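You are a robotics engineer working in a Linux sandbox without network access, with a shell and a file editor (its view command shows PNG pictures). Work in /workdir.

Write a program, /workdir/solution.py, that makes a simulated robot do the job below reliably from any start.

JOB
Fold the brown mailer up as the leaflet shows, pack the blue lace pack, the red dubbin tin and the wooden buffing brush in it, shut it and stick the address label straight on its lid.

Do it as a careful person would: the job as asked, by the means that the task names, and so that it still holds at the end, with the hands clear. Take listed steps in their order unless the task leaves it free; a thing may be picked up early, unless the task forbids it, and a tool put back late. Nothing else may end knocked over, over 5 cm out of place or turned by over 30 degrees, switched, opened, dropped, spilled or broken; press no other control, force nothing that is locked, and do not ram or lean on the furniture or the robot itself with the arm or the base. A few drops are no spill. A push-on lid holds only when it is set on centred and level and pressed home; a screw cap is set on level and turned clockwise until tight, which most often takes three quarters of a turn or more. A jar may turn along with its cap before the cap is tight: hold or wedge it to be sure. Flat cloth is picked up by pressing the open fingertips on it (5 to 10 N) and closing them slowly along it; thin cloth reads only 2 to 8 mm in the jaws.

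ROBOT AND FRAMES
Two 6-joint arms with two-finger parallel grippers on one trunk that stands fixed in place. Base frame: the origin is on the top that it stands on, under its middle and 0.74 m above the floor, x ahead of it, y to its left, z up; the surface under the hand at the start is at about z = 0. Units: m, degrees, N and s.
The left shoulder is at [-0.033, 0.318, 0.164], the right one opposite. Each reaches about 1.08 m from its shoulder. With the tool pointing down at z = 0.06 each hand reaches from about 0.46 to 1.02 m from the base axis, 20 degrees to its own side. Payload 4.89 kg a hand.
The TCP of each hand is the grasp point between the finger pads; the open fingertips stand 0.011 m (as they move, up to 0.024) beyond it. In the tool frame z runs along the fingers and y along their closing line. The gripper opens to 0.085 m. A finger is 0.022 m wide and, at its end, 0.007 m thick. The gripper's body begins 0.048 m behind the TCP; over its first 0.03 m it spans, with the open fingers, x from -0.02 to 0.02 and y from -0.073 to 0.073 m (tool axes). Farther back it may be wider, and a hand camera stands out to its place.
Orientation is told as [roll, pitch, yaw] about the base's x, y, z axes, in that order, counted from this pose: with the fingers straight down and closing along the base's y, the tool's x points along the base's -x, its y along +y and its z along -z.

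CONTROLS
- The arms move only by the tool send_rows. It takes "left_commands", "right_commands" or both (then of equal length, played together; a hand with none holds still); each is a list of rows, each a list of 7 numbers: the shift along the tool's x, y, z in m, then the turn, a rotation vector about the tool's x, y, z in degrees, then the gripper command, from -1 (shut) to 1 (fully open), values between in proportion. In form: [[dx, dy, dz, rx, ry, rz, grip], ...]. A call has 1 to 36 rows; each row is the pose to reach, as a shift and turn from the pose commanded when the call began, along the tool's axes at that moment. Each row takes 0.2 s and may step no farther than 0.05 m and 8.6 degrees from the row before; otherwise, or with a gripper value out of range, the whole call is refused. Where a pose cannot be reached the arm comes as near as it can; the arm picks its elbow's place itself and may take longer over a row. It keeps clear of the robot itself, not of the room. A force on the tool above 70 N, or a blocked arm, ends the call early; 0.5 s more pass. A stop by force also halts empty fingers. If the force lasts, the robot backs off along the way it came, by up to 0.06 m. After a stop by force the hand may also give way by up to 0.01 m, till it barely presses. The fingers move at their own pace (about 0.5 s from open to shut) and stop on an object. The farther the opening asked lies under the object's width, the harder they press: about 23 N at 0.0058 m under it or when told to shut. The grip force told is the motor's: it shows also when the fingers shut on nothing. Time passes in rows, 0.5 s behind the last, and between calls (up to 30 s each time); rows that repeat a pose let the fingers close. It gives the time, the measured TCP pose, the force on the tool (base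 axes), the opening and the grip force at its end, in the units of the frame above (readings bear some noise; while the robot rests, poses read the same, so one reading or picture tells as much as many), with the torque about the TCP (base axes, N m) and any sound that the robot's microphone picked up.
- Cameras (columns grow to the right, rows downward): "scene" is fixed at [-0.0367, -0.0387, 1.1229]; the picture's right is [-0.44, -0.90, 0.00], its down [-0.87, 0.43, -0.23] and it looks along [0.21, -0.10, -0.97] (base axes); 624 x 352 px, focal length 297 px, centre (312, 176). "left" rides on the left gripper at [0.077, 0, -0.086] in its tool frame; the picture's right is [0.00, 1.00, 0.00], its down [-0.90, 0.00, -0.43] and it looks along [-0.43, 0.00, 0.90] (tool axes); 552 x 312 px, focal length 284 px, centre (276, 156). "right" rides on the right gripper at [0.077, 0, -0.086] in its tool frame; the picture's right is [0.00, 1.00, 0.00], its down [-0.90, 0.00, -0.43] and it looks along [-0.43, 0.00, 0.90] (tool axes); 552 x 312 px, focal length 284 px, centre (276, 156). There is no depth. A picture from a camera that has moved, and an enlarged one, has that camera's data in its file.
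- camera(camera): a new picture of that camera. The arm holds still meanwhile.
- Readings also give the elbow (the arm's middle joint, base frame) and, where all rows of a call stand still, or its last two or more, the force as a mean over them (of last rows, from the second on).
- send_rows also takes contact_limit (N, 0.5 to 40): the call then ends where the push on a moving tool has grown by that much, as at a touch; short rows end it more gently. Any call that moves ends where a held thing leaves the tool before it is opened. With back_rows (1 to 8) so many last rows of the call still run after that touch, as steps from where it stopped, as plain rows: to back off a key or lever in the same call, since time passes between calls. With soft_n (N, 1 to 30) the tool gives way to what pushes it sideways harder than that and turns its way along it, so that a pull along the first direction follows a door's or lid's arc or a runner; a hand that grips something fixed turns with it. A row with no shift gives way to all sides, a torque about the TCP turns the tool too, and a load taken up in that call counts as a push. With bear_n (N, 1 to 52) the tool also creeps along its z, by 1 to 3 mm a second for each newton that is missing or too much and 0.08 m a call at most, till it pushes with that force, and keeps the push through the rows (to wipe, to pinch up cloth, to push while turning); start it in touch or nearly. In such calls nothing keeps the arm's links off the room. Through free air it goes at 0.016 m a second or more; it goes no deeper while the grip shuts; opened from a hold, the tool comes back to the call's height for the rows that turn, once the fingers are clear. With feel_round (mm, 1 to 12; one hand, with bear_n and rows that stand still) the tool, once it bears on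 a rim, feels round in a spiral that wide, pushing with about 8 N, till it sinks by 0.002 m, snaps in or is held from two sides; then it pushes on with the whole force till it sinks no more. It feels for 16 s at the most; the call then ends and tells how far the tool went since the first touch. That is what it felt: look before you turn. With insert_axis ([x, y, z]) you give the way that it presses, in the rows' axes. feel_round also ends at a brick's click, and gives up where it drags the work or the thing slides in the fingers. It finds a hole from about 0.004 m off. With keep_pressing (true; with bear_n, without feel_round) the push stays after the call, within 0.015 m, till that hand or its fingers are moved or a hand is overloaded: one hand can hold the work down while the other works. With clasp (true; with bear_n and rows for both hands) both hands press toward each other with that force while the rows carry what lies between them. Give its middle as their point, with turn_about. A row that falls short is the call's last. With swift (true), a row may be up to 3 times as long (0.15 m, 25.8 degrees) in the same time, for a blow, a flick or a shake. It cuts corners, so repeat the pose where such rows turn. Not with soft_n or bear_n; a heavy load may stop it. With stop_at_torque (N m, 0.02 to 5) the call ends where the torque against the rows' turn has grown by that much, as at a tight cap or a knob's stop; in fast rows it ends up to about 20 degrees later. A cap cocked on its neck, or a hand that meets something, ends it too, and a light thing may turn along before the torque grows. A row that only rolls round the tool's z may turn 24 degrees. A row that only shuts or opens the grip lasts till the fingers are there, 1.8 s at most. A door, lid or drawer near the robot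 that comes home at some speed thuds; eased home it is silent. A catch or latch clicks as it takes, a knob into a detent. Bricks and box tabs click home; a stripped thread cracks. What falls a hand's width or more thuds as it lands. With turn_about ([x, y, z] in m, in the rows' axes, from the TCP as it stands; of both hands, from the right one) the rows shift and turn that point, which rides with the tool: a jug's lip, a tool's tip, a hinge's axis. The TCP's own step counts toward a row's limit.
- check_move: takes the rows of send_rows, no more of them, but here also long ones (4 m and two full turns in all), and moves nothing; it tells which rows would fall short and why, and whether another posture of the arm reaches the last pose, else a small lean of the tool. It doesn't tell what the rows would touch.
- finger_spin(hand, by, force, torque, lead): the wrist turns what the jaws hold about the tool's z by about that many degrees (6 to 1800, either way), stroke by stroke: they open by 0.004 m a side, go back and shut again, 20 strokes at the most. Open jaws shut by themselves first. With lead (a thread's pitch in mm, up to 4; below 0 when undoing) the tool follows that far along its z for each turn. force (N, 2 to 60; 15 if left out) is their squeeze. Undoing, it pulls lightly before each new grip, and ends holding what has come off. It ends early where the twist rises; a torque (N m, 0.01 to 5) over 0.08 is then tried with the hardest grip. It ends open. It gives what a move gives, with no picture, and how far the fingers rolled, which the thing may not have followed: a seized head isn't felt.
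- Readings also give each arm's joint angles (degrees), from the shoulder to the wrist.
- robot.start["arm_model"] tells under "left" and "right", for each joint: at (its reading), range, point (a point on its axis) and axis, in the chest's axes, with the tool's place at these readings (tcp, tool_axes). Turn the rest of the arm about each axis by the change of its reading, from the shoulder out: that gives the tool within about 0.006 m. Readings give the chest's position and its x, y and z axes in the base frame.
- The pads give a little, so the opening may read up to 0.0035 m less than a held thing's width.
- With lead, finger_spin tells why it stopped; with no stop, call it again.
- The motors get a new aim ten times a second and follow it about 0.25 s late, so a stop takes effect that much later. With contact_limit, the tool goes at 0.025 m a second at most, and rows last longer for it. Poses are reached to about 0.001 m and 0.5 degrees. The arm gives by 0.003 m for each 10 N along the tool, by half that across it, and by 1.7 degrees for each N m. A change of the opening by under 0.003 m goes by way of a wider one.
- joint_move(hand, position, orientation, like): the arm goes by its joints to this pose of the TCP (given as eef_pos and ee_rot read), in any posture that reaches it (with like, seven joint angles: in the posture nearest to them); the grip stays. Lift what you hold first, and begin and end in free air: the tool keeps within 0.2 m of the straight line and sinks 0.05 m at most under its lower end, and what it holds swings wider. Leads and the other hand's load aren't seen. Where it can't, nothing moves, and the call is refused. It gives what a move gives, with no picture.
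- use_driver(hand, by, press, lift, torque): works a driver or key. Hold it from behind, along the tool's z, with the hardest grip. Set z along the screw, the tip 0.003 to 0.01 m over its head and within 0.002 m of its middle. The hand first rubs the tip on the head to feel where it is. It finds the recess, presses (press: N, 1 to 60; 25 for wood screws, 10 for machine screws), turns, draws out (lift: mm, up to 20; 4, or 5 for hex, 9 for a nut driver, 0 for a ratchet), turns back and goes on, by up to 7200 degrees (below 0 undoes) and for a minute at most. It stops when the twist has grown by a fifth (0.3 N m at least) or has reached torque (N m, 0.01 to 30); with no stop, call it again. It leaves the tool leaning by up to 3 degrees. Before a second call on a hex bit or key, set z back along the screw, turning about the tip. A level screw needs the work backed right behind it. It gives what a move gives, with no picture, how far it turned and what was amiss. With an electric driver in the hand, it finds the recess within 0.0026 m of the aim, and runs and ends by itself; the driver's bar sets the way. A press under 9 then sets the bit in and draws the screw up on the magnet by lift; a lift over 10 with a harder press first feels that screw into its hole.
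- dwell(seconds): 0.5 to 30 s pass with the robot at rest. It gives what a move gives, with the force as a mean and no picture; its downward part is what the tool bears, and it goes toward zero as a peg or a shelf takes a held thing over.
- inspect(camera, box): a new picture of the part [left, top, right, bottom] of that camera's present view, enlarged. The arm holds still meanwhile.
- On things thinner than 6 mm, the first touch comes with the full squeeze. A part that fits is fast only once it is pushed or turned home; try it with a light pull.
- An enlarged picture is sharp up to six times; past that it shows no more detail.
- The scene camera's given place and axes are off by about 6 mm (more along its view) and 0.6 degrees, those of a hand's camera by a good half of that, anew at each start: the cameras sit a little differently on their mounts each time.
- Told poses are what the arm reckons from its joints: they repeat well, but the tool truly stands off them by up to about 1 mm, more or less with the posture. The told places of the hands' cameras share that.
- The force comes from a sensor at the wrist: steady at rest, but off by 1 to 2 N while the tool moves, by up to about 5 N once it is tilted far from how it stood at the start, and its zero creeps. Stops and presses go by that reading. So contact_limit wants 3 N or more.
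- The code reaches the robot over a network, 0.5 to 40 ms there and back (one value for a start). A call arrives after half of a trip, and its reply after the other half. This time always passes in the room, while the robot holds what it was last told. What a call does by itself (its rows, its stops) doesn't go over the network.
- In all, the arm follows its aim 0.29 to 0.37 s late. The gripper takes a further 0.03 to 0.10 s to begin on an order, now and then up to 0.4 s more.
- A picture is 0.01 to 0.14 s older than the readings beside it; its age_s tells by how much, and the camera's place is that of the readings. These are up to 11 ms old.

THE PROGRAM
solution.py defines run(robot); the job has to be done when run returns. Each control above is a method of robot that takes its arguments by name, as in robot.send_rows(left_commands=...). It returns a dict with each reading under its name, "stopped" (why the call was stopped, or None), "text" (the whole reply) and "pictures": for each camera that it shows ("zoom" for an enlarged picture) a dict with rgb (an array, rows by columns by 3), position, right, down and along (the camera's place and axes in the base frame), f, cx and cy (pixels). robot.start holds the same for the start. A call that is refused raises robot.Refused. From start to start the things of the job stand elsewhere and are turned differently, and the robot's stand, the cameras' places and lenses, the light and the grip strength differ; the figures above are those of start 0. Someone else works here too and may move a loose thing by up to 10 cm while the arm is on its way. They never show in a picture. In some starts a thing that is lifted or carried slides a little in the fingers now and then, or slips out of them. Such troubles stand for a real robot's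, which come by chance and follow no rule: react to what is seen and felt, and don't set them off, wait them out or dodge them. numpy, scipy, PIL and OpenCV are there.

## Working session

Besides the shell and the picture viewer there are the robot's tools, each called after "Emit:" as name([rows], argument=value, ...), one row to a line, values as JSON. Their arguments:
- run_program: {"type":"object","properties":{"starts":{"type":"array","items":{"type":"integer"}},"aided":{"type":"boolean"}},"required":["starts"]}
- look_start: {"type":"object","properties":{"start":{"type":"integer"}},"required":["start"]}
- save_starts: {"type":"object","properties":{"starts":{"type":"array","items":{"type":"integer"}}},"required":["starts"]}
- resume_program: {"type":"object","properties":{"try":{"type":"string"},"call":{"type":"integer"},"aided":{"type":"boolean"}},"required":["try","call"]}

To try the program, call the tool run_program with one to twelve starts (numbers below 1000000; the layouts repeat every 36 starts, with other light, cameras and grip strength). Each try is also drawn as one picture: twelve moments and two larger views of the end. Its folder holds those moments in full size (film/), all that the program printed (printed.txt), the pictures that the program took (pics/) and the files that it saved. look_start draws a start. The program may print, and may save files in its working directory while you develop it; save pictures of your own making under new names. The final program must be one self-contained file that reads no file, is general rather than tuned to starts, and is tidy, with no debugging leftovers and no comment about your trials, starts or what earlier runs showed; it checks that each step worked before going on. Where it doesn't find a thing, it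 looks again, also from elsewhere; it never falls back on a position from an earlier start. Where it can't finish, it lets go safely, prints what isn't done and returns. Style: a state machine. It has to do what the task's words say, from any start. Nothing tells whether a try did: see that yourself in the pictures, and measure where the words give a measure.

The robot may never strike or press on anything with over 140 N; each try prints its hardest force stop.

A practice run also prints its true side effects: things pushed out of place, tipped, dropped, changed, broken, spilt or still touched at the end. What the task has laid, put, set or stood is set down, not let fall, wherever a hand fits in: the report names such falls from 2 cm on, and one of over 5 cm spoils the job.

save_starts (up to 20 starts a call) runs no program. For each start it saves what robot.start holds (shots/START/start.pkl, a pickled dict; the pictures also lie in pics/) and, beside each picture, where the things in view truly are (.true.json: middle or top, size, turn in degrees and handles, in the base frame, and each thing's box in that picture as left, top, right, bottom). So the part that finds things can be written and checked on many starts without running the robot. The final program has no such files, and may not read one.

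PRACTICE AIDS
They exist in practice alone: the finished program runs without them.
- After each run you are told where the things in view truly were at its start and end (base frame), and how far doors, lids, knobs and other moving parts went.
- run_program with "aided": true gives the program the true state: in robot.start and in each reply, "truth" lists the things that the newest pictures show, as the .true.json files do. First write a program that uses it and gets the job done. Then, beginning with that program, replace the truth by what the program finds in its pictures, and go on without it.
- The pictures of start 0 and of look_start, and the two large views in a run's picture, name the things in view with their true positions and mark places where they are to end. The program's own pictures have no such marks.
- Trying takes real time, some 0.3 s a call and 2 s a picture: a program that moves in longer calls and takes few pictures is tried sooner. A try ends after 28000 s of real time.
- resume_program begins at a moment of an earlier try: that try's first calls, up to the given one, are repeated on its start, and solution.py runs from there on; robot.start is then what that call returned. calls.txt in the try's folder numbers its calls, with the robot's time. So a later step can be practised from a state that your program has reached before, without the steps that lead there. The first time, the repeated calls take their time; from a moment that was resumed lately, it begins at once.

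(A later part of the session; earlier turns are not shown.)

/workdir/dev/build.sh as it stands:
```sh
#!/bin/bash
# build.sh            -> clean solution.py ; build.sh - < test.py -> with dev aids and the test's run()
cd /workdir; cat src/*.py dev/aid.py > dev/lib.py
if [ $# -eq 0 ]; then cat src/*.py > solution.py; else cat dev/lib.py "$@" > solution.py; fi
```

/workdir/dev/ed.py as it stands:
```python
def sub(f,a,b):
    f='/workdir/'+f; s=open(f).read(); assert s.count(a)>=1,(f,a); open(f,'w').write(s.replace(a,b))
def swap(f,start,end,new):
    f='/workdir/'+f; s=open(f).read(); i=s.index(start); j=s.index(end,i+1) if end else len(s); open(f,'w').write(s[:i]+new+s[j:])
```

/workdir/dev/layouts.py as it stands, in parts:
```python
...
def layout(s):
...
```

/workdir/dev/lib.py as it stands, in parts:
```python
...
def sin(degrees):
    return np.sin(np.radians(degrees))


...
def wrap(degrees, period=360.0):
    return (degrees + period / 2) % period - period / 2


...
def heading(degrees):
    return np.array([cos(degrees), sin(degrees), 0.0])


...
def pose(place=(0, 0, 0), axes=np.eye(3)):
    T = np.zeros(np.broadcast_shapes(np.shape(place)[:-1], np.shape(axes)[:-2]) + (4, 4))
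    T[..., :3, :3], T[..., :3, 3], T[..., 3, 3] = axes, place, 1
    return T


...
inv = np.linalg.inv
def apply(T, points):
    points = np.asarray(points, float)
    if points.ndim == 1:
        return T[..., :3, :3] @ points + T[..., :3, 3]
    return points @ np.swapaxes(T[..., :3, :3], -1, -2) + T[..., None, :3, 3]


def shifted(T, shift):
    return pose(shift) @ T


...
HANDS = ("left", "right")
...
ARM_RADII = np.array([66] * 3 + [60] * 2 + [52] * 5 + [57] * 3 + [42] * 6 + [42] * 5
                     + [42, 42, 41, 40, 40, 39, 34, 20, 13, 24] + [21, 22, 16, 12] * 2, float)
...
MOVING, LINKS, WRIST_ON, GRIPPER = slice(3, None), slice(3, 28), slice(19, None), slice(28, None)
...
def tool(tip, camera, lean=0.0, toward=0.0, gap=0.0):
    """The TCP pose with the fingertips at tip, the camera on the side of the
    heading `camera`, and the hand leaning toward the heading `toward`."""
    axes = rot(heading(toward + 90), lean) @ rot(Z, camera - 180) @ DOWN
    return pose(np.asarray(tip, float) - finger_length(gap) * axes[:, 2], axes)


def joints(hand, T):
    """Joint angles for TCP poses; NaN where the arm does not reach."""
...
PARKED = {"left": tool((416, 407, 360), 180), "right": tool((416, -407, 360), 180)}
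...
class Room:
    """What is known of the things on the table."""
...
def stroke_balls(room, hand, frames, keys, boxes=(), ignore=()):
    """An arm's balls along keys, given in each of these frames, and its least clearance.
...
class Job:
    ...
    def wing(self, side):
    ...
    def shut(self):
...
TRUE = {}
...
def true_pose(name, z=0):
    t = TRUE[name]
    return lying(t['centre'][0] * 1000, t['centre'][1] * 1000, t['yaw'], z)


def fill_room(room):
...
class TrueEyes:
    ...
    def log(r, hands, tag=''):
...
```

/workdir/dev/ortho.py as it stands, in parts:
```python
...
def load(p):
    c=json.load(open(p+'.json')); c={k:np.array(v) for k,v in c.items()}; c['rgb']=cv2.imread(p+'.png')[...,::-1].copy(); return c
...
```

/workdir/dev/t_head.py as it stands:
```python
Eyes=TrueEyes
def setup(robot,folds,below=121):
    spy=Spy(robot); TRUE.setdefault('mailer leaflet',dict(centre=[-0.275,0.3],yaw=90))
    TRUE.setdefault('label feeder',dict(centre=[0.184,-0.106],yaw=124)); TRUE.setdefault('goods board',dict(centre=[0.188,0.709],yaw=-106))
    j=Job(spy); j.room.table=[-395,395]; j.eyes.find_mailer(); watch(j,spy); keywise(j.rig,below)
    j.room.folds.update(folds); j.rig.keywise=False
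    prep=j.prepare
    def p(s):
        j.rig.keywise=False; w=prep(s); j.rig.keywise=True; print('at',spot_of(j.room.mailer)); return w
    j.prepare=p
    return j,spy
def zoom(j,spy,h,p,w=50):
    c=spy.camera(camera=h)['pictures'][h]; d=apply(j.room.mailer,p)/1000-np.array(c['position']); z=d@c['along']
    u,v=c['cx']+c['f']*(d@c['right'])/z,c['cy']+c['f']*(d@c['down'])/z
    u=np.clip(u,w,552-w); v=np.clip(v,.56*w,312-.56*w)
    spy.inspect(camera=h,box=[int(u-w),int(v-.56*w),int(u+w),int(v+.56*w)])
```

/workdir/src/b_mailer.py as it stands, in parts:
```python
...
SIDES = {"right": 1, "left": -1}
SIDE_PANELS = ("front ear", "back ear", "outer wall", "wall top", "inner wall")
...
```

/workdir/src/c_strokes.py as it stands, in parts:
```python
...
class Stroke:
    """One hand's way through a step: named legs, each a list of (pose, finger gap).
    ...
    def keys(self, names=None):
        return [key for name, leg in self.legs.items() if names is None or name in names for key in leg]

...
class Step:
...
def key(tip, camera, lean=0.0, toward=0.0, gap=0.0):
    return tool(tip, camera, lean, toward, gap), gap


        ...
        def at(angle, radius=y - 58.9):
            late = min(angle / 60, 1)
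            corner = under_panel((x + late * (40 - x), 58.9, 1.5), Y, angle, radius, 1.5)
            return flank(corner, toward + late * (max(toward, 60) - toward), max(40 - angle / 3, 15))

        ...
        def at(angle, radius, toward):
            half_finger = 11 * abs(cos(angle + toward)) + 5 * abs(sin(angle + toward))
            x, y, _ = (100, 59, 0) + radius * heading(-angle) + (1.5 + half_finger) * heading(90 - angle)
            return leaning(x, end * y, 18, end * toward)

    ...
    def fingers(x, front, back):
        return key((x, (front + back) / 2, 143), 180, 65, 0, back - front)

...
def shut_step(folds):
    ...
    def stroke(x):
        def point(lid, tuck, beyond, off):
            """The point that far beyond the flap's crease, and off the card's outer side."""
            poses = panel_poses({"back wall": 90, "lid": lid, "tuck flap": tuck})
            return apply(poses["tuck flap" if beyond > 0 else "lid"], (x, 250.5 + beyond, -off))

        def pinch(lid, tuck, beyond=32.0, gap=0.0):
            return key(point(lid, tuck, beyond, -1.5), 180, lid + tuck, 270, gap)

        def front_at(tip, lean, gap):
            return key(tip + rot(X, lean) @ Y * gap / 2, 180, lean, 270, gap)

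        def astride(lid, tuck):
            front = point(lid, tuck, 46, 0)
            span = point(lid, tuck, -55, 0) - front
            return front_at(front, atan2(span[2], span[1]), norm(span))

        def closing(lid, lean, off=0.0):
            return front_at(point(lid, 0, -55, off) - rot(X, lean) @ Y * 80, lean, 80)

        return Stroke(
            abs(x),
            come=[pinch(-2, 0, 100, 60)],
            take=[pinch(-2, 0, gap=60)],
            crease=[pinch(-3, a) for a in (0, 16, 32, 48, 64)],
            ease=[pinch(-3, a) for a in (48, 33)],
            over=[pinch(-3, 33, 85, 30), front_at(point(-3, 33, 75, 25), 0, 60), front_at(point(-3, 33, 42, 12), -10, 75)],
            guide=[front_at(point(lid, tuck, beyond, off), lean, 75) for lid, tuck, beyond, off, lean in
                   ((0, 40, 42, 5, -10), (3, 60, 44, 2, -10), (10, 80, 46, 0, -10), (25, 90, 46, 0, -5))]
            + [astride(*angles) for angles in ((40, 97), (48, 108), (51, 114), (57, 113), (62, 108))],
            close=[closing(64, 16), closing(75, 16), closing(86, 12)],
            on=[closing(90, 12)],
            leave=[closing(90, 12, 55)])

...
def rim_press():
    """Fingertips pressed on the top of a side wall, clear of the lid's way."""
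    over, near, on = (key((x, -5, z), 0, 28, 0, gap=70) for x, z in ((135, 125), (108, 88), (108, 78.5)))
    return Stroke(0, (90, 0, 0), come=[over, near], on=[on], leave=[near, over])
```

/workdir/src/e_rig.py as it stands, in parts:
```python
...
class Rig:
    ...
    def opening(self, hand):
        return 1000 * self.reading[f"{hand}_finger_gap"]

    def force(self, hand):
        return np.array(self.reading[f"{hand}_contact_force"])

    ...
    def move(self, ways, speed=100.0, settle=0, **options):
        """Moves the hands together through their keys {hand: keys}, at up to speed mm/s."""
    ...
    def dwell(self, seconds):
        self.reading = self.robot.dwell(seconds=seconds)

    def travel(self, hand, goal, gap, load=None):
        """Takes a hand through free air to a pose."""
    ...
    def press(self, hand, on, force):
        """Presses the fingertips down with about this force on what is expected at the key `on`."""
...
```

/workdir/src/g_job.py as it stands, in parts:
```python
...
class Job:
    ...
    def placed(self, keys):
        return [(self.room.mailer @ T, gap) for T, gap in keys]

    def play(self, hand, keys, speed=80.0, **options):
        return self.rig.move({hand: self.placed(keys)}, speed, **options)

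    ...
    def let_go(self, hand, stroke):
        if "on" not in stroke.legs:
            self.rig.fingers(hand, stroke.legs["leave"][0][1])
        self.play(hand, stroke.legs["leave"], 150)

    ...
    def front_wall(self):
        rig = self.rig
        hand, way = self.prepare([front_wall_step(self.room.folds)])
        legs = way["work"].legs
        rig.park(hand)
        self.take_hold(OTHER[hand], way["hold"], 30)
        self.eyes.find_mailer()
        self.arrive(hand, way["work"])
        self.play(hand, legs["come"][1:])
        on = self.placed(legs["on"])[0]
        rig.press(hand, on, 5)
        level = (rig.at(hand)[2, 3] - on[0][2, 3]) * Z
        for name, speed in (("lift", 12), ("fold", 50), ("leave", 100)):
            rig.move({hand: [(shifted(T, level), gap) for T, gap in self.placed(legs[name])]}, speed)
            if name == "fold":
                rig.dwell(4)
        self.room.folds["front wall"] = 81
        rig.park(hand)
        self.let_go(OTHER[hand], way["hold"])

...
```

Emit:
resume_program(try="046_start1", call=194, aided=true)

```text
start 1: the program ran to its end; ended at 467 s after 47 calls; force stops 0; side effects: none; picture: runs/049_start1/film.png
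truly, at the start (base frame, m): brown mailer middle [0.246, 0.246, 0.002], turned 89.0 degrees; blue lace pack middle [0.102, 0.734, 0.018], turned -110.0 degrees; brown mailer inside top [0.242, 0.246, 0.003], turned 89.0 degrees; red dubbin tin middle [0.187, 0.704, 0.018], turned -114.0 degrees; wooden buffing brush middle [0.275, 0.684, 0.019], turned -103.0 degrees; address label middle [0.214, -0.086, 0.075], turned 124.0 degrees; brown mailer left front ear middle [0.34, 0.118, 0.002], turned to -0.0 degrees (shut 90.0, open 0.0); brown mailer left inner wall middle [0.242, 0.021, 0.002], turned to 0.0 degrees (shut 90.0, open 0.0); goods board middle [0.188, 0.709, 0.005], turned -106.0 degrees; brown mailer left wall top middle [0.243, 0.062, 0.002], turned to 0.0 degrees (shut 90.0, open 0.0); brown mailer left outer wall middle [0.244, 0.104, 0.002], turned to -0.0 degrees (shut 90.0, open 0.0); brown mailer front wall middle [0.344, 0.244, 0.002], turned to 0.0 degrees (shut 90.0, open 0.0); label feeder middle [0.184, -0.106, 0.038], turned 124.0 degrees; brown mailer left back ear middle [0.148, 0.121, 0.002], turned to 0.0 degrees (shut 90.0, open 0.0); brown mailer right front ear middle [0.345, 0.371, 0.002], turned to -0.0 degrees (shut 90.0, open 0.0); brown mailer right inner wall middle [0.25, 0.471, 0.002], turned to 0.0 degrees (shut 90.0, open 0.0)
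truly, at the end (base frame, m): brown mailer middle [0.335, 0.141, 0.002], turned -90.0 degrees; blue lace pack middle [0.102, 0.734, 0.018], turned -110.0 degrees; red dubbin tin middle [0.187, 0.704, 0.018], turned -114.0 degrees; wooden buffing brush middle [0.275, 0.684, 0.019], turned -103.0 degrees; address label middle [0.214, -0.086, 0.075], turned 124.0 degrees; brown mailer right lid wing middle [0.33, 0.048, 0.091], turned to 89.6 degrees (shut 90.0, open 0.0); brown mailer right wall top middle [0.335, 0.04, 0.079], turned to 80.3 degrees (shut 90.0, open 0.0); brown mailer right outer wall middle [0.335, 0.037, 0.04], turned to 89.7 degrees (shut 90.0, open 0.0); brown mailer right inner wall middle [0.335, 0.044, 0.042], turned to 99.1 degrees (shut 90.0, open 0.0); brown mailer right back ear middle [0.367, 0.04, 0.038], turned to 89.5 degrees (shut 90.0, open 0.0); brown mailer tuck flap middle [0.268, 0.141, 0.142], turned to 48.8 degrees (shut 90.0, open 0.0); brown mailer lid middle [0.347, 0.141, 0.114], turned to 51.1 degrees (shut 90.0, open 0.0); brown mailer front wall middle [0.276, 0.141, 0.04], turned to 90.1 degrees (shut 90.0, open 0.0); label feeder middle [0.184, -0.106, 0.038], turned 124.0 degrees; brown mailer back wall middle [0.393, 0.141, 0.04], turned to 91.0 degrees (shut 90.0, open 0.0); brown mailer left lid wing middle [0.33, 0.233, 0.091], turned to 88.6 degrees (shut 90.0, open 0.0)
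truly, parts that move: brown mailer left front ear turns from 90 (shut) to 0 (open) degrees: -0 at the start, -0 to -0 on the way, -0 at the end; brown mailer left inner wall turns from 90 (shut) to 0 (open) degrees: 0 at the start, 0 to 91.1 on the way, 91.1 at the end; brown mailer left wall top turns from 90 (shut) to 0 (open) degrees: 0 at the start, 0 to 88.5 on the way, 87.5 at the end; brown mailer left outer wall turns from 90 (shut) to 0 (open) degrees: -0 at the start, -0 to 89.7 on the way, 89.7 at the end; brown mailer front wall turns from 90 (shut) to 0 (open) degrees: 0 at the start, 0 to 90.1 on the way, 90.1 at the end; brown mailer left back ear turns from 90 (shut) to 0 (open) degrees: 0 at the start, 0 to 0 on the way, 0 at the end; brown mailer right front ear turns from 90 (shut) to 0 (open) degrees: -0 at the start, -0 to 90 on the way, 89.5 at the end; brown mailer right inner wall turns from 90 (shut) to 0 (open) degrees: 0 at the start, 0 to 99.1 on the way, 99.1 at the end
at [305. 130. -89.]
#1 t386 bw=91 fw=90 liw=91 llw=85 low=90 lwt=88 rfe=90 riw=98 rwt=81
#2 t387 l[-30,-59,44] F[0,0,1] g60 row=90
#3 t389 l[-30,-59,39] F[0,0,1] g3
#5 t397 r[56,50,143] F[1,0,1] g20 rbe=90 rlw=156
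#7 t403 r[135,48,143] F[-1,0,1] g65 rlw=90
#9 t409 l[-30,-59,44] F[0,0,1] g60
#10 t410 l[-30,-68,100] F[0,0,1] g60
calls 10
at [306. 130. -89.]
#13 t419 r[108,-5,88] F[0,1,1] g70
#14 t420 r[108,-4,77] F[0,-1,14] g72
#15 t422 r[108,-4,76] F[1,-1,20] g73
#16 t424 r[108,-4,76] F[1,-2,24] g74
#18 t428 oF[2,-2,24] l[0,64,226] F[0,0,1] g60
#19 t429 l[0,64,220] F[0,0,1] g3 l=-4
#20 t430 l[0,66,221] F[3,-1,-8] g3 dM[-2,-1,1,1]
#21 t431 oF[1,0,21] l[0,57,222] F[2,-1,-8] g3 l=-2 tf=13 dM[-4,1,0,1]
#22 t432 l[0,49,219] F[0,-2,0] g3 tf=28
#23 t433 l[-1,42,215] F[0,-2,-1] g3 bw=89 l=1 tf=43
#24 t434 l[-1,36,209] F[-3,-2,0] g3 tf=60
#26 t438 l[-1,42,215] F[-3,-1,-1] g3 tf=45
#27 t440 l[-1,49,220] F[-1,0,0] g3 tf=30
#28 t442 oF[1,1,17] l[0,49,222] F[-1,0,0] g30
#29 t445 l[-1,93,230] F[1,1,0] g75
#30 t446 l[-1,74,223] F[1,1,1] g75 l=4
#31 t447 l[0,53,211] F[1,1,3] g75 l=10 tf=41
#32 t448 l[0,30,189] F[-1,0,6] g76 bw=91 l=17 tf=58
#33 t450 l[-1,5,163] F[1,-1,5] g76 llw=88 l=31 tf=73
#34 t452 l[0,-13,131] F[0,-2,4] g72 l=46 tf=83
#35 t453 l[0,-17,118] F[-1,-3,4] g63 l=54 tf=101
#36 t453 l[0,-17,113] F[-3,-5,4] g60 l=59 dM[-6,5,-1,0]
#37 t454 STOP oF[0,0,1] l[0,-16,114] F[-1,0,2] g59 tf=80 dM[-7,20,0,0]
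#38 t455 l[0,-18,104] F[-1,-1,3] g59 l=65 tf=78 dM[-8,22,0,0]
#39 t456 l[0,-22,98] F[-1,-1,2] g64 l=68 tf=72
#40 t458 l[0,-32,96] F[-2,1,2] g81 tf=60
#41 t458 l[0,-37,85] F[-1,1,2] g81 l=76 tf=52
#42 t460 l[0,-39,77] F[-1,0,3] g81 l=84
#43 t461 l[0,-38,73] F[-1,0,9] g82 l=86 tf=44
#44 t462 l[0,-39,73] F[-3,1,11] g83
#45 t463 l[0,-40,126] F[0,0,0] g80 l=60 tf=46 dM[-8,20,0,0]
#46 t466 l=51 tf=49 dM[-10,29,-1,0]
#47 t467 r[135,-5,126] F[-1,0,0] g71
```

```bash
cd /workdir && python3 - <<'E'
import sys; sys.path.insert(0,'dev')
from ed import *
sub('src/c_strokes.py','take=[pinch(-2, 0, gap=60)]','take=[(pinch(-3, 0)[0], 60.0)]')
sub('src/c_strokes.py','front = point(lid, tuck, 46, 0)','front = point(lid, tuck, 47, 0)')
swap('src/c_strokes.py','            over=[pinch(-3, 33, 85, 30)','            close=[closing','''            over=[pinch(-3, 33, 85, 30), front_at(point(0, 33, 80, 30), 0, 60), front_at(point(0, 33, 57, 20), -10, 75)],
            guide=[front_at(point(lid, tuck, beyond, off), lean, 75) for lid, tuck, beyond, off, lean in
                   ((2, 36, 56, 5, -10), (8, 58, 54, 2, -10), (14, 78, 53, 0, -10), (26, 90, 51, 0, -5))]
            + [astride(*angles) for angles in ((39, 97), (45, 108), (48, 114), (56, 113), (63, 108))],
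''')
sub('src/c_strokes.py','key((x, -5, z), 0, 28, 0, gap=70) for x, z in ((135, 125), (108, 88), (108, 78.5))','key((x, -5, z), 0, 24, 0, gap=70) for x, z in ((135, 125), (106.5, 88), (106.5, 77.5))')
E
dev/build.sh dev/t_head.py - <<'E'
def run(robot):
    j,spy=setup(robot,{'front wall':90,'back wall':84,'left lid wing':90,**{f"{s} {n}":90 for n in SIDE_PANELS for s in SIDES}},below=61); rig=j.rig; rig.gap={'left':65,'right':60}
    rig.aim['right']=PARKED['right']; rig.aim['left']=PARKED['left']
    j.wing('right')
    print('calls',spy.calls)
    j.shut()
    rig.dwell(5); spy.log(rig.reading,['left'])
E
```

```text
(no output)
```

Emit:
resume_program(try="046_start1", call=194, aided=true)

```text
start 1: the program ran to its end; ended at 479 s after 52 calls; force stops 0; side effects: none; picture: runs/050_start1/film.png
truly, at the start (base frame, m): brown mailer middle [0.246, 0.246, 0.002], turned 89.0 degrees; blue lace pack middle [0.102, 0.734, 0.018], turned -110.0 degrees; brown mailer inside top [0.242, 0.246, 0.003], turned 89.0 degrees; red dubbin tin middle [0.187, 0.704, 0.018], turned -114.0 degrees; wooden buffing brush middle [0.275, 0.684, 0.019], turned -103.0 degrees; address label middle [0.214, -0.086, 0.075], turned 124.0 degrees; brown mailer left front ear middle [0.34, 0.118, 0.002], turned to -0.0 degrees (shut 90.0, open 0.0); brown mailer left inner wall middle [0.242, 0.021, 0.002], turned to 0.0 degrees (shut 90.0, open 0.0); goods board middle [0.188, 0.709, 0.005], turned -106.0 degrees; brown mailer left wall top middle [0.243, 0.062, 0.002], turned to 0.0 degrees (shut 90.0, open 0.0); brown mailer left outer wall middle [0.244, 0.104, 0.002], turned to -0.0 degrees (shut 90.0, open 0.0); brown mailer front wall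 middle [0.344, 0.244, 0.002], turned to 0.0 degrees (shut 90.0, open 0.0); label feeder middle [0.184, -0.106, 0.038], turned 124.0 degrees; brown mailer left back ear middle [0.148, 0.121, 0.002], turned to 0.0 degrees (shut 90.0, open 0.0); brown mailer right front ear middle [0.345, 0.371, 0.002], turned to -0.0 degrees (shut 90.0, open 0.0); brown mailer right inner wall middle [0.25, 0.471, 0.002], turned to 0.0 degrees (shut 90.0, open 0.0)
truly, at the end (base frame, m): brown mailer middle [0.309, 0.131, 0.002], turned -89.0 degrees; blue lace pack middle [0.102, 0.734, 0.018], turned -110.0 degrees; red dubbin tin middle [0.187, 0.704, 0.018], turned -114.0 degrees; address label middle [0.214, -0.086, 0.075], turned 124.0 degrees; brown mailer right lid wing middle [0.317, 0.039, 0.102], turned to 89.8 degrees (shut 90.0, open 0.0); brown mailer right wall top middle [0.311, 0.031, 0.079], turned to 80.9 degrees (shut 90.0, open 0.0); brown mailer right outer wall middle [0.311, 0.028, 0.04], turned to 89.7 degrees (shut 90.0, open 0.0); brown mailer right inner wall middle [0.311, 0.035, 0.042], turned to 98.5 degrees (shut 90.0, open 0.0); brown mailer right back ear middle [0.346, 0.032, 0.041], turned to 89.5 degrees (shut 90.0, open 0.0); brown mailer lid middle [0.337, 0.132, 0.121], turned to 46.4 degrees (shut 90.0, open 0.0); brown mailer tuck flap middle [0.265, 0.131, 0.155], turned to 62.8 degrees (shut 90.0, open 0.0); brown mailer front wall middle [0.248, 0.13, 0.04], turned to 87.4 degrees (shut 90.0, open 0.0); label feeder middle [0.184, -0.106, 0.038], turned 124.0 degrees; brown mailer back wall middle [0.371, 0.132, 0.04], turned to 85.2 degrees (shut 90.0, open 0.0); brown mailer left lid wing middle [0.314, 0.224, 0.102], turned to 88.4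 degrees (shut 90.0, open 0.0); brown mailer left wall top middle [0.308, 0.231, 0.079], turned to 87.2 degrees (shut 90.0, open 0.0)
truly, parts that move: brown mailer left front ear turns from 90 (shut) to 0 (open) degrees: -0 at the start, -0 to -0 on the way, -0 at the end; brown mailer left inner wall turns from 90 (shut) to 0 (open) degrees: 0 at the start, 0 to 91.1 on the way, 91.1 at the end; brown mailer left wall top turns from 90 (shut) to 0 (open) degrees: 0 at the start, 0 to 88.5 on the way, 87.2 at the end; brown mailer left outer wall turns from 90 (shut) to 0 (open) degrees: -0 at the start, -0 to 89.7 on the way, 89.7 at the end; brown mailer front wall turns from 90 (shut) to 0 (open) degrees: 0 at the start, 0 to 89.9 on the way, 87.4 at the end; brown mailer left back ear turns from 90 (shut) to 0 (open) degrees: 0 at the start, 0 to 0 on the way, 0 at the end; brown mailer right front ear turns from 90 (shut) to 0 (open) degrees: -0 at the start, -0 to 90 on the way, 89.5 at the end; brown mailer right inner wall turns from 90 (shut) to 0 (open) degrees: 0 at the start, 0 to 98.5 on the way, 98.5 at the end
at [305. 130. -89.]
#1 t386 bw=91 fw=90 liw=91 llw=85 low=90 lwt=88 rfe=90 riw=98 rwt=81
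#2 t387 l[-30,-59,44] F[0,0,1] g60 row=90
#3 t389 l[-30,-59,39] F[1,0,1] g3
#5 t397 r[55,51,143] F[2,0,1] g20 rbe=90 rlw=155
#7 t403 r[135,47,143] F[-1,0,1] g65 rlw=90
#9 t409 l[-30,-59,44] F[0,0,0] g60
#10 t410 l[-30,-68,100] F[0,1,0] g60
calls 10
at [306. 130. -89.]
#13 t419 r[106,-5,88] F[0,0,0] g70
#14 t421 r[106,-4,78] F[-1,-1,18] g72
#15 t423 r[106,-4,78] F[0,-2,22] g73
#17 t427 oF[0,-2,23] l[0,67,231] F[0,0,1] g60
#18 t428 l[0,67,226] F[0,0,1] g3 l=-5
#19 t429 l[0,67,226] F[0,0,1] g3
#20 t430 l[0,57,225] F[0,-2,1] g3 l=-3 tf=14
#21 t431 l[0,49,222] F[-1,-2,1] g3 bw=88 l=0 tf=29
#22 t433 l[0,42,217] F[-3,-2,2] g3 tf=46
#23 t434 l[0,37,210] F[-3,-2,2] g3 tf=62
#25 t437 l[-1,42,216] F[-3,-1,2] g3 tf=47
#26 t438 l[-1,49,222] F[-1,0,2] g3 tf=32
#27 t440 l[0,49,221] F[-1,0,0] g30
#28 t442 l[-1,83,246] F[1,1,1] g75
#29 t443 l[0,63,235] F[0,1,1] g75 l=5 tf=36
#30 t445 l[-1,32,212] F[1,0,3] g75 l=11 tf=52
#31 t446 l[0,15,185] F[1,0,4] g76 bw=90 l=15 tf=73
#32 t448 l[0,0,159] F[1,0,4] g76 l=23 tf=88
#33 t449 l[0,-12,132] F[0,-1,4] g72 llw=88 l=34 tf=96
#34 t451 STOP oF[1,0,4] l[0,-14,123] F[-1,-1,3] g66 l=41 tf=104
#35 t452 r[106,-4,77] F[0,-1,26] g73 dM[0,3,0,0]
#36 t453 oF[0,0,25] l[1,-13,121] F[-1,-1,3] g64 l=43 tf=105
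#37 t454 l[0,-13,115] F[-1,-1,3] g60 l=46 tf=111
#38 t456 l[1,-18,105] F[0,1,2] g60 l=53
#39 t457 l[0,-22,98] F[0,2,4] g64 l=58 tf=107
#40 t458 l[0,-32,96] F[0,2,3] g81 fw=87 l=60 tf=88
#41 t459 STOP oF[1,0,5] l[0,-35,90] F[-1,-1,1] g80 l=68 tf=78
#42 t460 oF[-1,-1,1] r[106,-4,77] F[3,-2,25] g74
#43 t461 oF[2,-2,25] l[0,-36,86] F[-1,-1,3] g81 l=71 tf=76
#44 t462 l[1,-39,78] F[-2,0,4] g80 l=82 tf=62
#45 t464 l[1,-38,74] F[-3,0,12] g82 l=84 tf=50
#46 t465 STOP oF[1,0,6] l[1,-39,86] F[-1,0,2] g80 l=74 tf=63
#47 t466 oF[0,1,2] r[106,-4,77] F[-1,-1,25] g73
#48 t468 oF[0,-1,25] l[0,-40,126] F[0,0,1] g80 l=54 tf=66
#49 t471 bw=85 l=46 tf=63
#50 t472 STOP oF[0,0,0] r[112,-5,91] F[-1,0,1] g72
#51 t473 r[135,-5,124] F[-1,0,0] g70
#52 t479 l[-274,115,370] F[0,0,1] g80
```

```bash
cd /workdir && python3 - <<'E'
import sys; sys.path.insert(0,'dev')
from ed import *
sub('src/c_strokes.py','''def astride(lid, tuck):
            front = point(lid, tuck, 47, 0)''','''def astride(lid, tuck, beyond=47.0):
            front = point(lid, tuck, beyond, 0)''')
sub('src/c_strokes.py','((39, 97), (45, 108), (48, 114), (56, 113), (63, 108))','''
               ((39, 97), (45, 110), (49, 118), (58, 118), (66, 117, 42), (73, 113, 30))''')
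sub('src/c_strokes.py','close=[closing(64, 16), closing(75, 16), closing(86, 12)]','close=[closing(80, 16), closing(86, 12)]')
E
dev/build.sh dev/t_head.py - <<'E'
def run(robot):
    j,spy=setup(robot,{'front wall':90,'back wall':84,'left lid wing':90,**{f"{s} {n}":90 for n in SIDE_PANELS for s in SIDES}},below=46); rig=j.rig; rig.gap={'left':65,'right':60}
    rig.aim['right']=PARKED['right']; rig.aim['left']=PARKED['left']
    log=spy.log; spy.log=None
    j.wing('right')
    def l2(r,h):
        if TRUE['lid']['now']>40:
            log(r,h)
            if 'tuck flap' in spy.fresh: print('    handle',apply(inv(true_pose('brown mailer')),1000*np.array(TRUE['tuck flap']['handles'][0])))
            if TRUE['tuck flap']['now']>100 and TRUE['lid']['now']>50: spy.camera(camera='left')
    spy.log=l2
    j.shut()
    rig.dwell(5); spy.log(rig.reading,['left'])
E
```

```text
(no output)
```

Emit:
resume_program(try="046_start1", call=194, aided=true)

```text
start 1: the program crashed; ended at 470 s after 61 calls; force stops 0; side effects: kit box lid is still touched; kit box right side is still touched; kit box right roll is still touched; picture: runs/051_start1/film.png
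truly, at the start (base frame, m): brown mailer middle [0.246, 0.246, 0.002], turned 89.0 degrees; blue lace pack middle [0.102, 0.734, 0.018], turned -110.0 degrees; brown mailer inside top [0.242, 0.246, 0.003], turned 89.0 degrees; red dubbin tin middle [0.187, 0.704, 0.018], turned -114.0 degrees; wooden buffing brush middle [0.275, 0.684, 0.019], turned -103.0 degrees; address label middle [0.214, -0.086, 0.075], turned 124.0 degrees; brown mailer left front ear middle [0.34, 0.118, 0.002], turned to -0.0 degrees (shut 90.0, open 0.0); brown mailer left inner wall middle [0.242, 0.021, 0.002], turned to 0.0 degrees (shut 90.0, open 0.0); goods board middle [0.188, 0.709, 0.005], turned -106.0 degrees; brown mailer left wall top middle [0.243, 0.062, 0.002], turned to 0.0 degrees (shut 90.0, open 0.0); brown mailer left outer wall middle [0.244, 0.104, 0.002], turned to -0.0 degrees (shut 90.0, open 0.0); brown mailer front wall middle [0.344, 0.244, 0.002], turned to 0.0 degrees (shut 90.0, open 0.0); label feeder middle [0.184, -0.106, 0.038], turned 124.0 degrees; brown mailer left back ear middle [0.148, 0.121, 0.002], turned to 0.0 degrees (shut 90.0, open 0.0); brown mailer right front ear middle [0.345, 0.371, 0.002], turned to -0.0 degrees (shut 90.0, open 0.0); brown mailer right inner wall middle [0.25, 0.471, 0.002], turned to 0.0 degrees (shut 90.0, open 0.0)
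truly, at the end (base frame, m): brown mailer middle [0.309, 0.131, 0.002], turned -90.0 degrees; blue lace pack middle [0.102, 0.734, 0.018], turned -110.0 degrees; red dubbin tin middle [0.187, 0.704, 0.018], turned -114.0 degrees; wooden buffing brush middle [0.275, 0.684, 0.019], turned -103.0 degrees; address label middle [0.214, -0.086, 0.075], turned 124.0 degrees; brown mailer right wall top middle [0.309, 0.031, 0.079], turned to 80.9 degrees (shut 90.0, open 0.0); brown mailer tuck flap middle [0.252, 0.131, 0.039], turned to 88.3 degrees (shut 90.0, open 0.0); brown mailer front wall middle [0.249, 0.131, 0.04], turned to 89.3 degrees (shut 90.0, open 0.0); brown mailer lid middle [0.309, 0.131, 0.076], turned to 91.3 degrees (shut 90.0, open 0.0); brown mailer right outer wall middle [0.309, 0.028, 0.04], turned to 89.7 degrees (shut 90.0, open 0.0); brown mailer right inner wall middle [0.309, 0.035, 0.042], turned to 98.5 degrees (shut 90.0, open 0.0); brown mailer back wall middle [0.367, 0.132, 0.04], turned to 91.0 degrees (shut 90.0, open 0.0); brown mailer left wall top middle [0.308, 0.232, 0.079], turned to 87.9 degrees (shut 90.0, open 0.0); label feeder middle [0.184, -0.106, 0.038], turned 124.0 degrees
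truly, parts that move: brown mailer left front ear turns from 90 (shut) to 0 (open) degrees: -0 at the start, -0 to -0 on the way, -0 at the end; brown mailer left inner wall turns from 90 (shut) to 0 (open) degrees: 0 at the start, 0 to 91.1 on the way, 91.1 at the end; brown mailer left wall top turns from 90 (shut) to 0 (open) degrees: 0 at the start, 0 to 88.5 on the way, 87.9 at the end; brown mailer left outer wall turns from 90 (shut) to 0 (open) degrees: -0 at the start, -0 to 89.7 on the way, 89.7 at the end; brown mailer front wall turns from 90 (shut) to 0 (open) degrees: 0 at the start, 0 to 90 on the way, 89.3 at the end; brown mailer left back ear turns from 90 (shut) to 0 (open) degrees: 0 at the start, 0 to 0 on the way, 0 at the end; brown mailer right front ear turns from 90 (shut) to 0 (open) degrees: -0 at the start, -0 to 90 on the way, 89.5 at the end; brown mailer right inner wall turns from 90 (shut) to 0 (open) degrees: 0 at the start, 0 to 98.6 on the way, 98.5 at the end
at [305. 130. -89.]
at [306. 130. -89.]
#33 t450 STOP oF[1,-1,4] l[0,-14,121] F[0,-1,3] g62 fw=90 llw=88 lwt=88 l=42 rbe=90 rfe=90 riw=98 rlw=90 row=90 rwt=81 tf=108
    handle [  0.1 -51.  109. ]
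#34 t452 r[106,-4,77] F[-1,0,27] g74
    handle [  0.1 -51.  109. ]
#35 t452 oF[-1,-1,27] l[0,-12,120] F[-2,-1,3] g62
    handle [  0.1 -49.  108. ]
#36 t454 l[0,-12,113] F[0,-1,4] g53 l=47 tf=119
    handle [  0.3 -41.   94. ]
#37 t455 l[0,-16,102] F[0,0,3] g54 l=56
    handle [  0.3 -42.   80. ]
#39 t456 l[0,-19,96] F[0,0,4] g54 bw=91 l=61 tf=118
    handle [  0.2 -44.   70. ]
#41 t457 STOP oF[1,0,6] l[0,-23,93] F[0,1,2] g58 l=66 tf=108 dM[-1,2,-1,0]
    handle [  0. -53.  62.]
#43 t458 oF[-1,2,2] r[106,-4,77] F[0,0,26] g74
    handle [  0. -53.  62.]
#45 t460 STOP oF[1,0,6] l[0,-25,90] F[-1,-1,2] g55 l=71 tf=105
    handle [  0. -54.  51.]
#47 t461 oF[-1,-1,2] r[105,-4,77] F[0,-2,26] g74
    handle [  0. -54.  52.]
#49 t462 STOP oF[1,0,6] l[0,-25,91] F[-2,-2,2] g55
    handle [  0. -54.  53.]
#51 t463 oF[-2,-2,2] r[106,-3,77] F[-1,0,26] g74
    handle [  0. -55.  53.]
#53 t464 oF[-1,0,27] l[0,-24,90] F[-2,-4,2] g55 tf=108
    handle [  0. -52.  52.]
#55 t465 l[0,-37,81] F[0,2,3] g82 l=76 tf=101
    handle [  0. -56.  42.]
#57 t466 l[0,-39,77] F[0,-1,3] g81 l=83 tf=96
    handle [  0. -56.  29.]
#58 t467 l[0,-40,70] F[0,0,3] g81 l=90 tf=90
    handle [  0. -56.  15.]
#59 t468 l[0,-40,68] F[-1,0,6] g82
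    handle [  0. -56.  12.]
#60 t469 l[0,-39,67] F[-2,0,9] g82
    handle [  0. -56.  12.]
#61 t470 l[0,-39,67] F[-3,1,10] g83
    handle [  0. -56.  12.]
Traceback (most recent call last):
  File "solution.py", line 1243, in run
    j.shut()
    ~~~~~~^^
  File "solution.py", line 1122, in shut
    rig.press(hand, self.placed(legs["on"])[0], 10)
    ~~~~~~~~~^^^^^^^^^^^^^^^^^^^^^^^^^^^^^^^^^^^^^^
  File "solution.py", line 945, in press
    raise Trouble("the fingers do not bear where they should")
<run_path>.Trouble: the fingers do not bear where they should
```

View /workdir/runs/051_start1/film.png

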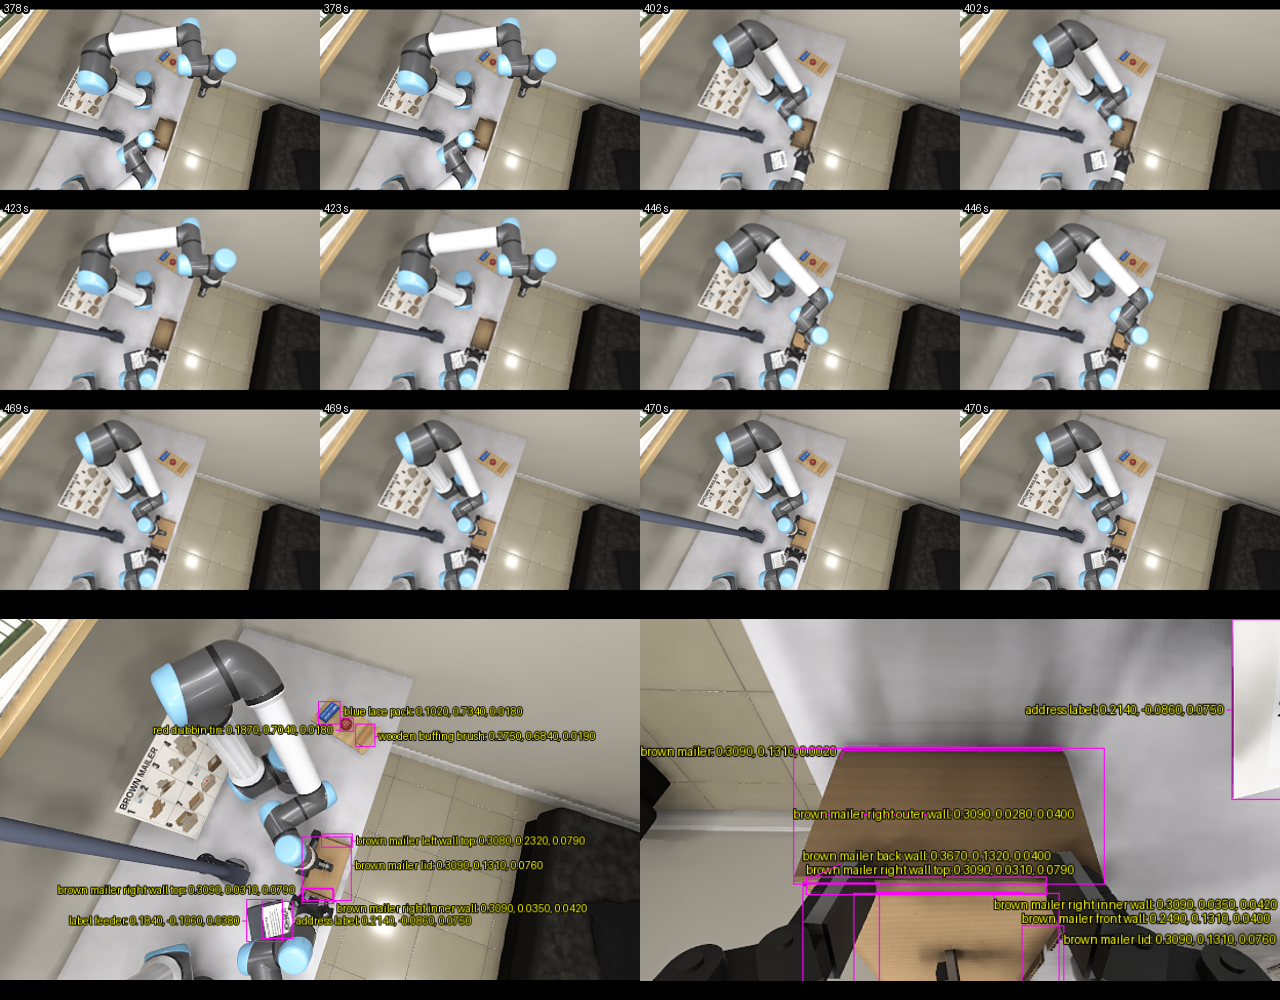

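```bash
cd /workdir
python3 - <<'E'
import json,glob
names={}
for f in sorted(glob.glob('shots/*/pics/*scene.true.json')):
    d=json.load(open(f)); 
    if f.startswith('shots/0/'): print(d.keys() if isinstance(d,dict) else '')
    for t in (d if isinstance(d,list) else d.get('things',d)):
        names.setdefault(t['name'],set()).update(t.keys())
for n,k in names.items(): print(n,sorted(k-{'name','box','centre'}))
E
```

```text
dict_keys(['time_s', 'things'])
brown mailer ['foot_top_z', 'size', 'tilt', 'yaw']
blue lace pack ['foot_top_z', 'size', 'tilt', 'yaw']
brown mailer inside ['size', 'top', 'yaw']
red dubbin tin ['foot_top_z', 'size', 'tilt', 'yaw']
wooden buffing brush ['foot_top_z', 'size', 'tilt', 'yaw']
address label ['foot_top_z', 'size', 'tilt', 'yaw']
brown mailer tuck flap ['axis', 'handles', 'moves', 'now', 'pivot', 'shut_open']
mailer leaflet ['foot_top_z', 'size', 'tilt', 'yaw']
brown mailer lid ['axis', 'moves', 'now', 'pivot', 'shut_open']
brown mailer left lid wing ['axis', 'handles', 'moves', 'now', 'pivot', 'shut_open']
brown mailer back wall ['axis', 'moves', 'now', 'pivot', 'shut_open']
brown mailer left back ear ['axis', 'handles', 'moves', 'now', 'pivot', 'shut_open']
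brown mailer right lid wing ['axis', 'handles', 'moves', 'now', 'pivot', 'shut_open']
brown mailer right back ear ['axis', 'handles', 'moves', 'now', 'pivot', 'shut_open']
label feeder ['foot_top_z', 'size', 'tilt', 'yaw']
brown mailer left outer wall ['axis', 'moves', 'now', 'pivot', 'shut_open']
brown mailer left front ear ['axis', 'handles', 'moves', 'now', 'pivot', 'shut_open']
brown mailer left inner wall ['axis', 'handles', 'moves', 'now', 'pivot', 'shut_open']
goods board ['foot_top_z', 'size', 'tilt', 'yaw']
brown mailer left wall top ['axis', 'moves', 'now', 'pivot', 'shut_open']
brown mailer front wall ['axis', 'moves', 'now', 'pivot', 'shut_open']
brown mailer right front ear ['axis', 'handles', 'moves', 'now', 'pivot', 'shut_open']
brown mailer right inner wall ['axis', 'handles', 'moves', 'now', 'pivot', 'shut_open']
brown mailer right outer wall ['axis', 'moves', 'now', 'pivot', 'shut_open']
brown mailer right wall top ['axis', 'moves', 'now', 'pivot', 'shut_open']
```

```bash
cd /workdir && cat dev/layouts.py dev/fake.py; dev/build.sh; cat > /tmp/t.py <<'E'
import sys; sys.path.insert(0,'dev')
from lib import *
import layouts
print([n for n in dir(layouts) if not n.startswith('_') and n not in globals()])
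E
python3 /tmp/t.py
```

```text
import json,glob
# (feeder, leaflet, board) read off the pictures where the saved truth lacks them; table edges
FEED={4:(75,175,-100),8:(86,-151,88),10:(140,165,-82),13:(140,130,-95),14:(150,-90,100),18:(110,175,-70),19:(110,165,-65),21:(160,200,-85),22:(140,165,-92),24:(125,60,-92),25:(125,175,-70),28:(130,185,-80),30:(115,200,-118),32:(85,-150,92),34:(130,215,-65),35:(110,-150,85)}
BOARD={11:(190,190,15),18:(330,-640,-40)}
EDGE={1:395,2:420,3:385,5:385,7:410,8:350,9:410,11:400,12:400,14:400,15:390,16:385,17:385,20:390,29:430,31:390,32:395,33:380,35:380}
def layout(s):
    T={}
    for f in glob.glob('/workdir/shots/%d/pics/*.true.json'%s):
        for v in json.load(open(f)).values():
            if isinstance(v,list):
                for t in v: T[t['name'].replace('brown mailer ','')]=t
    def put(n,v): T.setdefault(n,dict(centre=[v[0]/1000,v[1]/1000,0],yaw=v[2]))
    if s in FEED: put('label feeder',FEED[s])
    if s in BOARD: put('goods board',BOARD[s])
    if s in EDGE: put('mailer leaflet',(EDGE[s]-670,-250 if s==11 else 300,90))
    return T,([EDGE[s]-790,EDGE[s]] if s in EDGE else [-100,660])
import sys,pickle,time
import lib
from lib import *
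from layouts import layout
class Fake:
    Refused=ValueError
    def __init__(s,n): s.start=pickle.load(open('/workdir/shots/%d/start.pkl'%n,'rb')); s.t=0
class FRig(Rig):
    def at(s,h): return s.aim[h] if hasattr(s,'aim') else Rig.at(s,h)
    def send(s,rows,**o):
        s.robot.t+=0.5+0.2*max(map(len,rows.values()))
        for h,k in rows.items(): s.aim[h],s.gap[h]=k[-1]
    def press(s,h,on,f): s.move({h:[on]})
    def force(s,h): s.f=getattr(s,'f',0)+2; return -s.f*s.room.mailer[:3,1]
class FEyes(TrueEyes):
    def find_mailer(s,*a,**k):
        if s.room.mailer is None: TrueEyes.find_mailer(s)
lib.Rig,lib.Eyes=FRig,FEyes
def one(n):
    T,edge=layout(n); TRUE.clear(); TRUE.update(T); R=Fake(n); j=Job(R); j.room.table=edge; out='%d:'%n; t0=time.time()
    drag=j.drag
    def d(h,s,f):
        nonlocal out; drag(h,s,f); out+=' %s>%s'%(h[0],str(spot_of(j.room.mailer).round().astype(int).tolist()).replace(' ',''))
    j.drag=d
    for name,*a in STEPS:
        try: getattr(j,name)(*a); out+=' '+name[0].upper()
        except Trouble as e: out+=' FAIL %s %s %s'%(name,a,e); break
    return out+' sim %.0f cpu %.0f'%(R.t,time.time()-t0)
STEPS=[('front_wall',),('back_wall',)]+[x for s in SIDES for x in (('ear',s,'front'),('ear',s,'back'),('side',s))]
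if __name__=='__main__':
    from multiprocessing import Pool
    for o in Pool(2).imap(one,[int(a) for a in sys.argv[1:]] or range(36)): print(o,flush=True)
['BOARD', 'EDGE', 'FEED', 'glob', 'json', 'layout']
```

```bash
cd /workdir && cat > /tmp/t.py <<'E'
import sys; sys.path.insert(0,'dev')
from lib import *
from layouts import layout
phis=list(range(-90,91,15))
print('      ',' '.join('%4d'%p for p in phis))
for n in range(36):
    T,edge=layout(n); TRUE.clear(); TRUE.update(T); room=Room(); fill_room(room)
    if 'label feeder' not in T: print(n,'?'); continue
    L=true_pose('label feeder')@pose((0,-37,75))
    out=[]
    for phi in phis:
        best='   .'
        for lean in (45,55,65,75,85):
            for hand in HANDS:
                for cs in (90,-90):
                    tip=np.array([34*np.clip(phi/45,-1,1),-46+16-6*abs(sin(phi)),0]); tw=270+phi
                    keys=[key(tip+d*heading(tw),tw+cs,lean,tw,g) for d,g in ((35,24),(0,24))]
                    b,c=stroke_balls(room,hand,L[None],keys,ignore=('feeder','label'))
                    c=min(c[0],(b[0,:,MOVING,2]-ARM_RADII[MOVING]).min())
                    if c>8: best=' %s%d'%(hand[0],lean)
        out.append(best)
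    print('%2d'%n,'%4.0f'%wrap(T['label feeder']['yaw']-90),' '.join(out),(1000*np.array(T['label feeder']['centre'][:2])).round())
E
python3 /tmp/t.py
```

```text
        -90  -75  -60  -45  -30  -15    0   15   30   45   60   75   90
 0  159    .    .    .    .    .  r55  r45  l75  l85  l55    .    .    . [158. 163.]
 1   34  r85  r85  r85  r85  r85  r85  r85  r85  r85  r85  r85  r75  r85 [ 184. -106.]
 2    8  l65  r85  r85  r85  r85  r85  r85  r85  r85  r85  r85  r85  r85 [ 154. -109.]
 3  -19  l55  l85  r85  r85  r85  r85  r85  r85  r85  r85  r85  r85  r85 [165.  -5.]
 4  170    .    .    .    .    .  l85  l85  l85  l85    .    .    .    . [ 75. 175.]
 5    7  l85  l85  r85  r85  r85  r85  r85  r85  r85  r85  r85  r85  r85 [166.  27.]
 6 -168  r55  r55  r65  r45  l65    .    .    .    .    .    .    .    . [152.  63.]
 7  -12  l45  l65  r85  r85  r85  r85  r85  r85  r85  r85  r85  r85  r85 [162. -63.]
 8   -2    .  l45  l55  l55  r85  r85  r85  r85  r85  r85  r85  r85  r85 [  86. -151.]
 9    6  l85  r85  r85  r85  r85  r85  r85  r85  r85  r85  r85  r85  r85 [130. -46.]
10 -172    .    .  r45  r45    .  l85  l85  l55    .    .    .    .    . [140. 165.]
11   -7  r85  r85  r85  r85  r85  r85  r85  r85  r85  r85  r85  r85  l65 [ 185. -576.]
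12  -21  l65  l85  l85  r85  r85  r85  r85  r85  r85  r85  r85  r85  r85 [177.  29.]
13  175    .    .    .  r45  r45  l65  l75  l55    .    .    .    .    . [140. 130.]
14   10  l65  r85  r85  r85  r85  r85  r85  r85  r85  r85  r85  r85  r85 [150. -90.]
15   19  l85  r85  r85  r85  r85  r85  r85  r85  r85  r85  r85  r85  r65 [178.  -3.]
16   11  r85  r85  r85  r85  r85  r85  r85  r85  r85  r85  r85  r85  r85 [ 175. -106.]
17  -22  l45  l55  l65  r85  r85  r85  r85  r85  r85  r85  r85  r85  r85 [168. -49.]
18 -160    .  r45    .  l75  l85  l85  l55    .    .    .    .    .    . [110. 175.]
19 -155    .  r45    .  l75  l85  l85    .    .    .    .    .    .    . [110. 165.]
20   15  r85  r85  r85  r85  r85  r85  r85  r85  r85  r85  r85  r85  r75 [148. -87.]
21 -175    .    .    .  r45  r45  l75  l85  l75    .    .    .    .    . [160. 200.]
22  178    .    .    .  r45  r45  l65  l85  l75    .    .    .    .    . [140. 165.]
23  148  r45    .    .    .    .    .  r55  r45  l85  l85  l65    .    . [164. 169.]
24  178  r45  r45  r55  r55  l55  l65    .    .    .    .    .    .    . [125.  60.]
25 -160    .  r45  r45    .  l85  l85  l55    .    .    .    .    .    . [125. 175.]
26  153  r85  r45    .    .    .    .  r55  r85  r75    .  l55  l45    . [ 171. -191.]
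27 -176    .  r45  r55    .  l65  l75    .    .    .    .    .    .    . [111. 106.]
28 -170    .    .    .  r45  l75  l85  l85  l55    .    .    .    .    . [130. 185.]
29   -8  l85  l85  l85  r85  r85  r85  r85  r85  r85  r85  r85  r85  r85 [172.  31.]
30  152    .    .    .    .    .    .    .  l85  l85  l85  l55  l45    . [115. 200.]
31   21  l85  r85  r85  r85  r85  r85  r85  r85  r85  r85  r85  r85  r65 [181.  -8.]
32    2    .  l55  l55  r85  r85  r85  r85  r85  r85  r85  r85  r85  r55 [  85. -150.]
33  -26  l45  l45  l65  l65  r85  r85  r85  r85  r85  r85  r85  r85  r85 [147. -75.]
34 -155    .    .    .  l85  l85  l85  l65    .    .    .    .    .  r45 [130. 215.]
35   -5    .  l45  l45  l55  r85  r85  r85  r85  r85  r85  r85  r85  r85 [ 110. -150.]
```

```bash
cd /workdir && python3 - <<'E'
import sys; sys.path.insert(0,'dev')
from ed import *
sub('src/c_strokes.py','(66, 117, 42), (73, 113, 30))','(69, 117, 39))')
sub('src/c_strokes.py','''close=[closing(80, 16), closing(86, 12)],
            on=[closing(90, 12)],''','''close=[closing(80, 16), closing(90, 12, -3)],''')
sub('src/g_job.py','''        rig.press(hand, self.placed(legs["on"])[0], 10)
        self.let_go(hand, way["work"])
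''','''        rig.dwell(4)
        self.play(hand, legs["leave"], 100)
''')
E
cat >> src/c_strokes.py <<'E'


def label_grip(aside, lean, camera):
    """A pinch on the label's free end, in the label's frame."""
    tip, toward = np.array([aside / 2, -32.0, 0.0]), 270 + aside
    shut = tool(tip, toward + camera, lean, toward)
    out = heading(toward)
    return Stroke(8 * abs(aside) + 8 * (80 - lean),
                  come=[(shifted(shut, 45 * out + 15 * Z), 30.0), (shifted(shut, 25 * out), 30.0), (shut, 30.0)],
                  lift=[(shifted(shut, shift), 0.0) for shift in ((0, 0, 0), (0, -10, 15), (0, -25, 50), (0, -25, 110))])
E
dev/build.sh dev/t_head.py - <<'E'
def run(robot):
    j,spy=setup(robot,{'front wall':90,'back wall':84,'left lid wing':90,**{f"{s} {n}":90 for n in SIDE_PANELS for s in SIDES}},below=1); rig=j.rig; rig.gap={'left':65,'right':60}
    rig.aim['right']=PARKED['right']; rig.aim['left']=PARKED['left']
    log=spy.log; spy.log=None
    j.wing('right')
    spy.log=lambda r,h: log(r,h) if TRUE['lid']['now']>40 else None
    j.shut()
    print('calls',spy.calls)
    L=true_pose('address label',75)
    st=label_grip(0,80,90)
    if np.isnan(joints('right',L@st.keys()[0][0])).any(): st=label_grip(0,80,-90)
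    pl=lambda ks:[(L@T,g) for T,g in ks]
    rig.travel('right',*pl(st.legs['come'])[0])
    rig.travel('left',tool((230,60,190),100,25,100,80),80)
    def tell():
        t=TRUE['address label']; print(spy.calls,apply(inv(L)@rig.at('right'),(0,0,24.2)),rig.force('right')@L[:3,:3],'g%.1f'%rig.opening('right'),apply(inv(L),1000*np.array(t['centre'])),t['yaw'],t['tilt'],t['foot_top_z'],t['size'],TRUE['lid']['now'],TRUE['front wall']['now'])
        spy.camera(camera='left'); spy.camera(camera='right')
    spy.log=None
    tell()
    rig.move({'right':pl(st.legs['come'][1:])},60); rig.fingers('right',0); tell()
    for k in pl(st.legs['lift'][1:]): rig.move({'right':[k]},40); tell()
E
```

```text
(no output)
```

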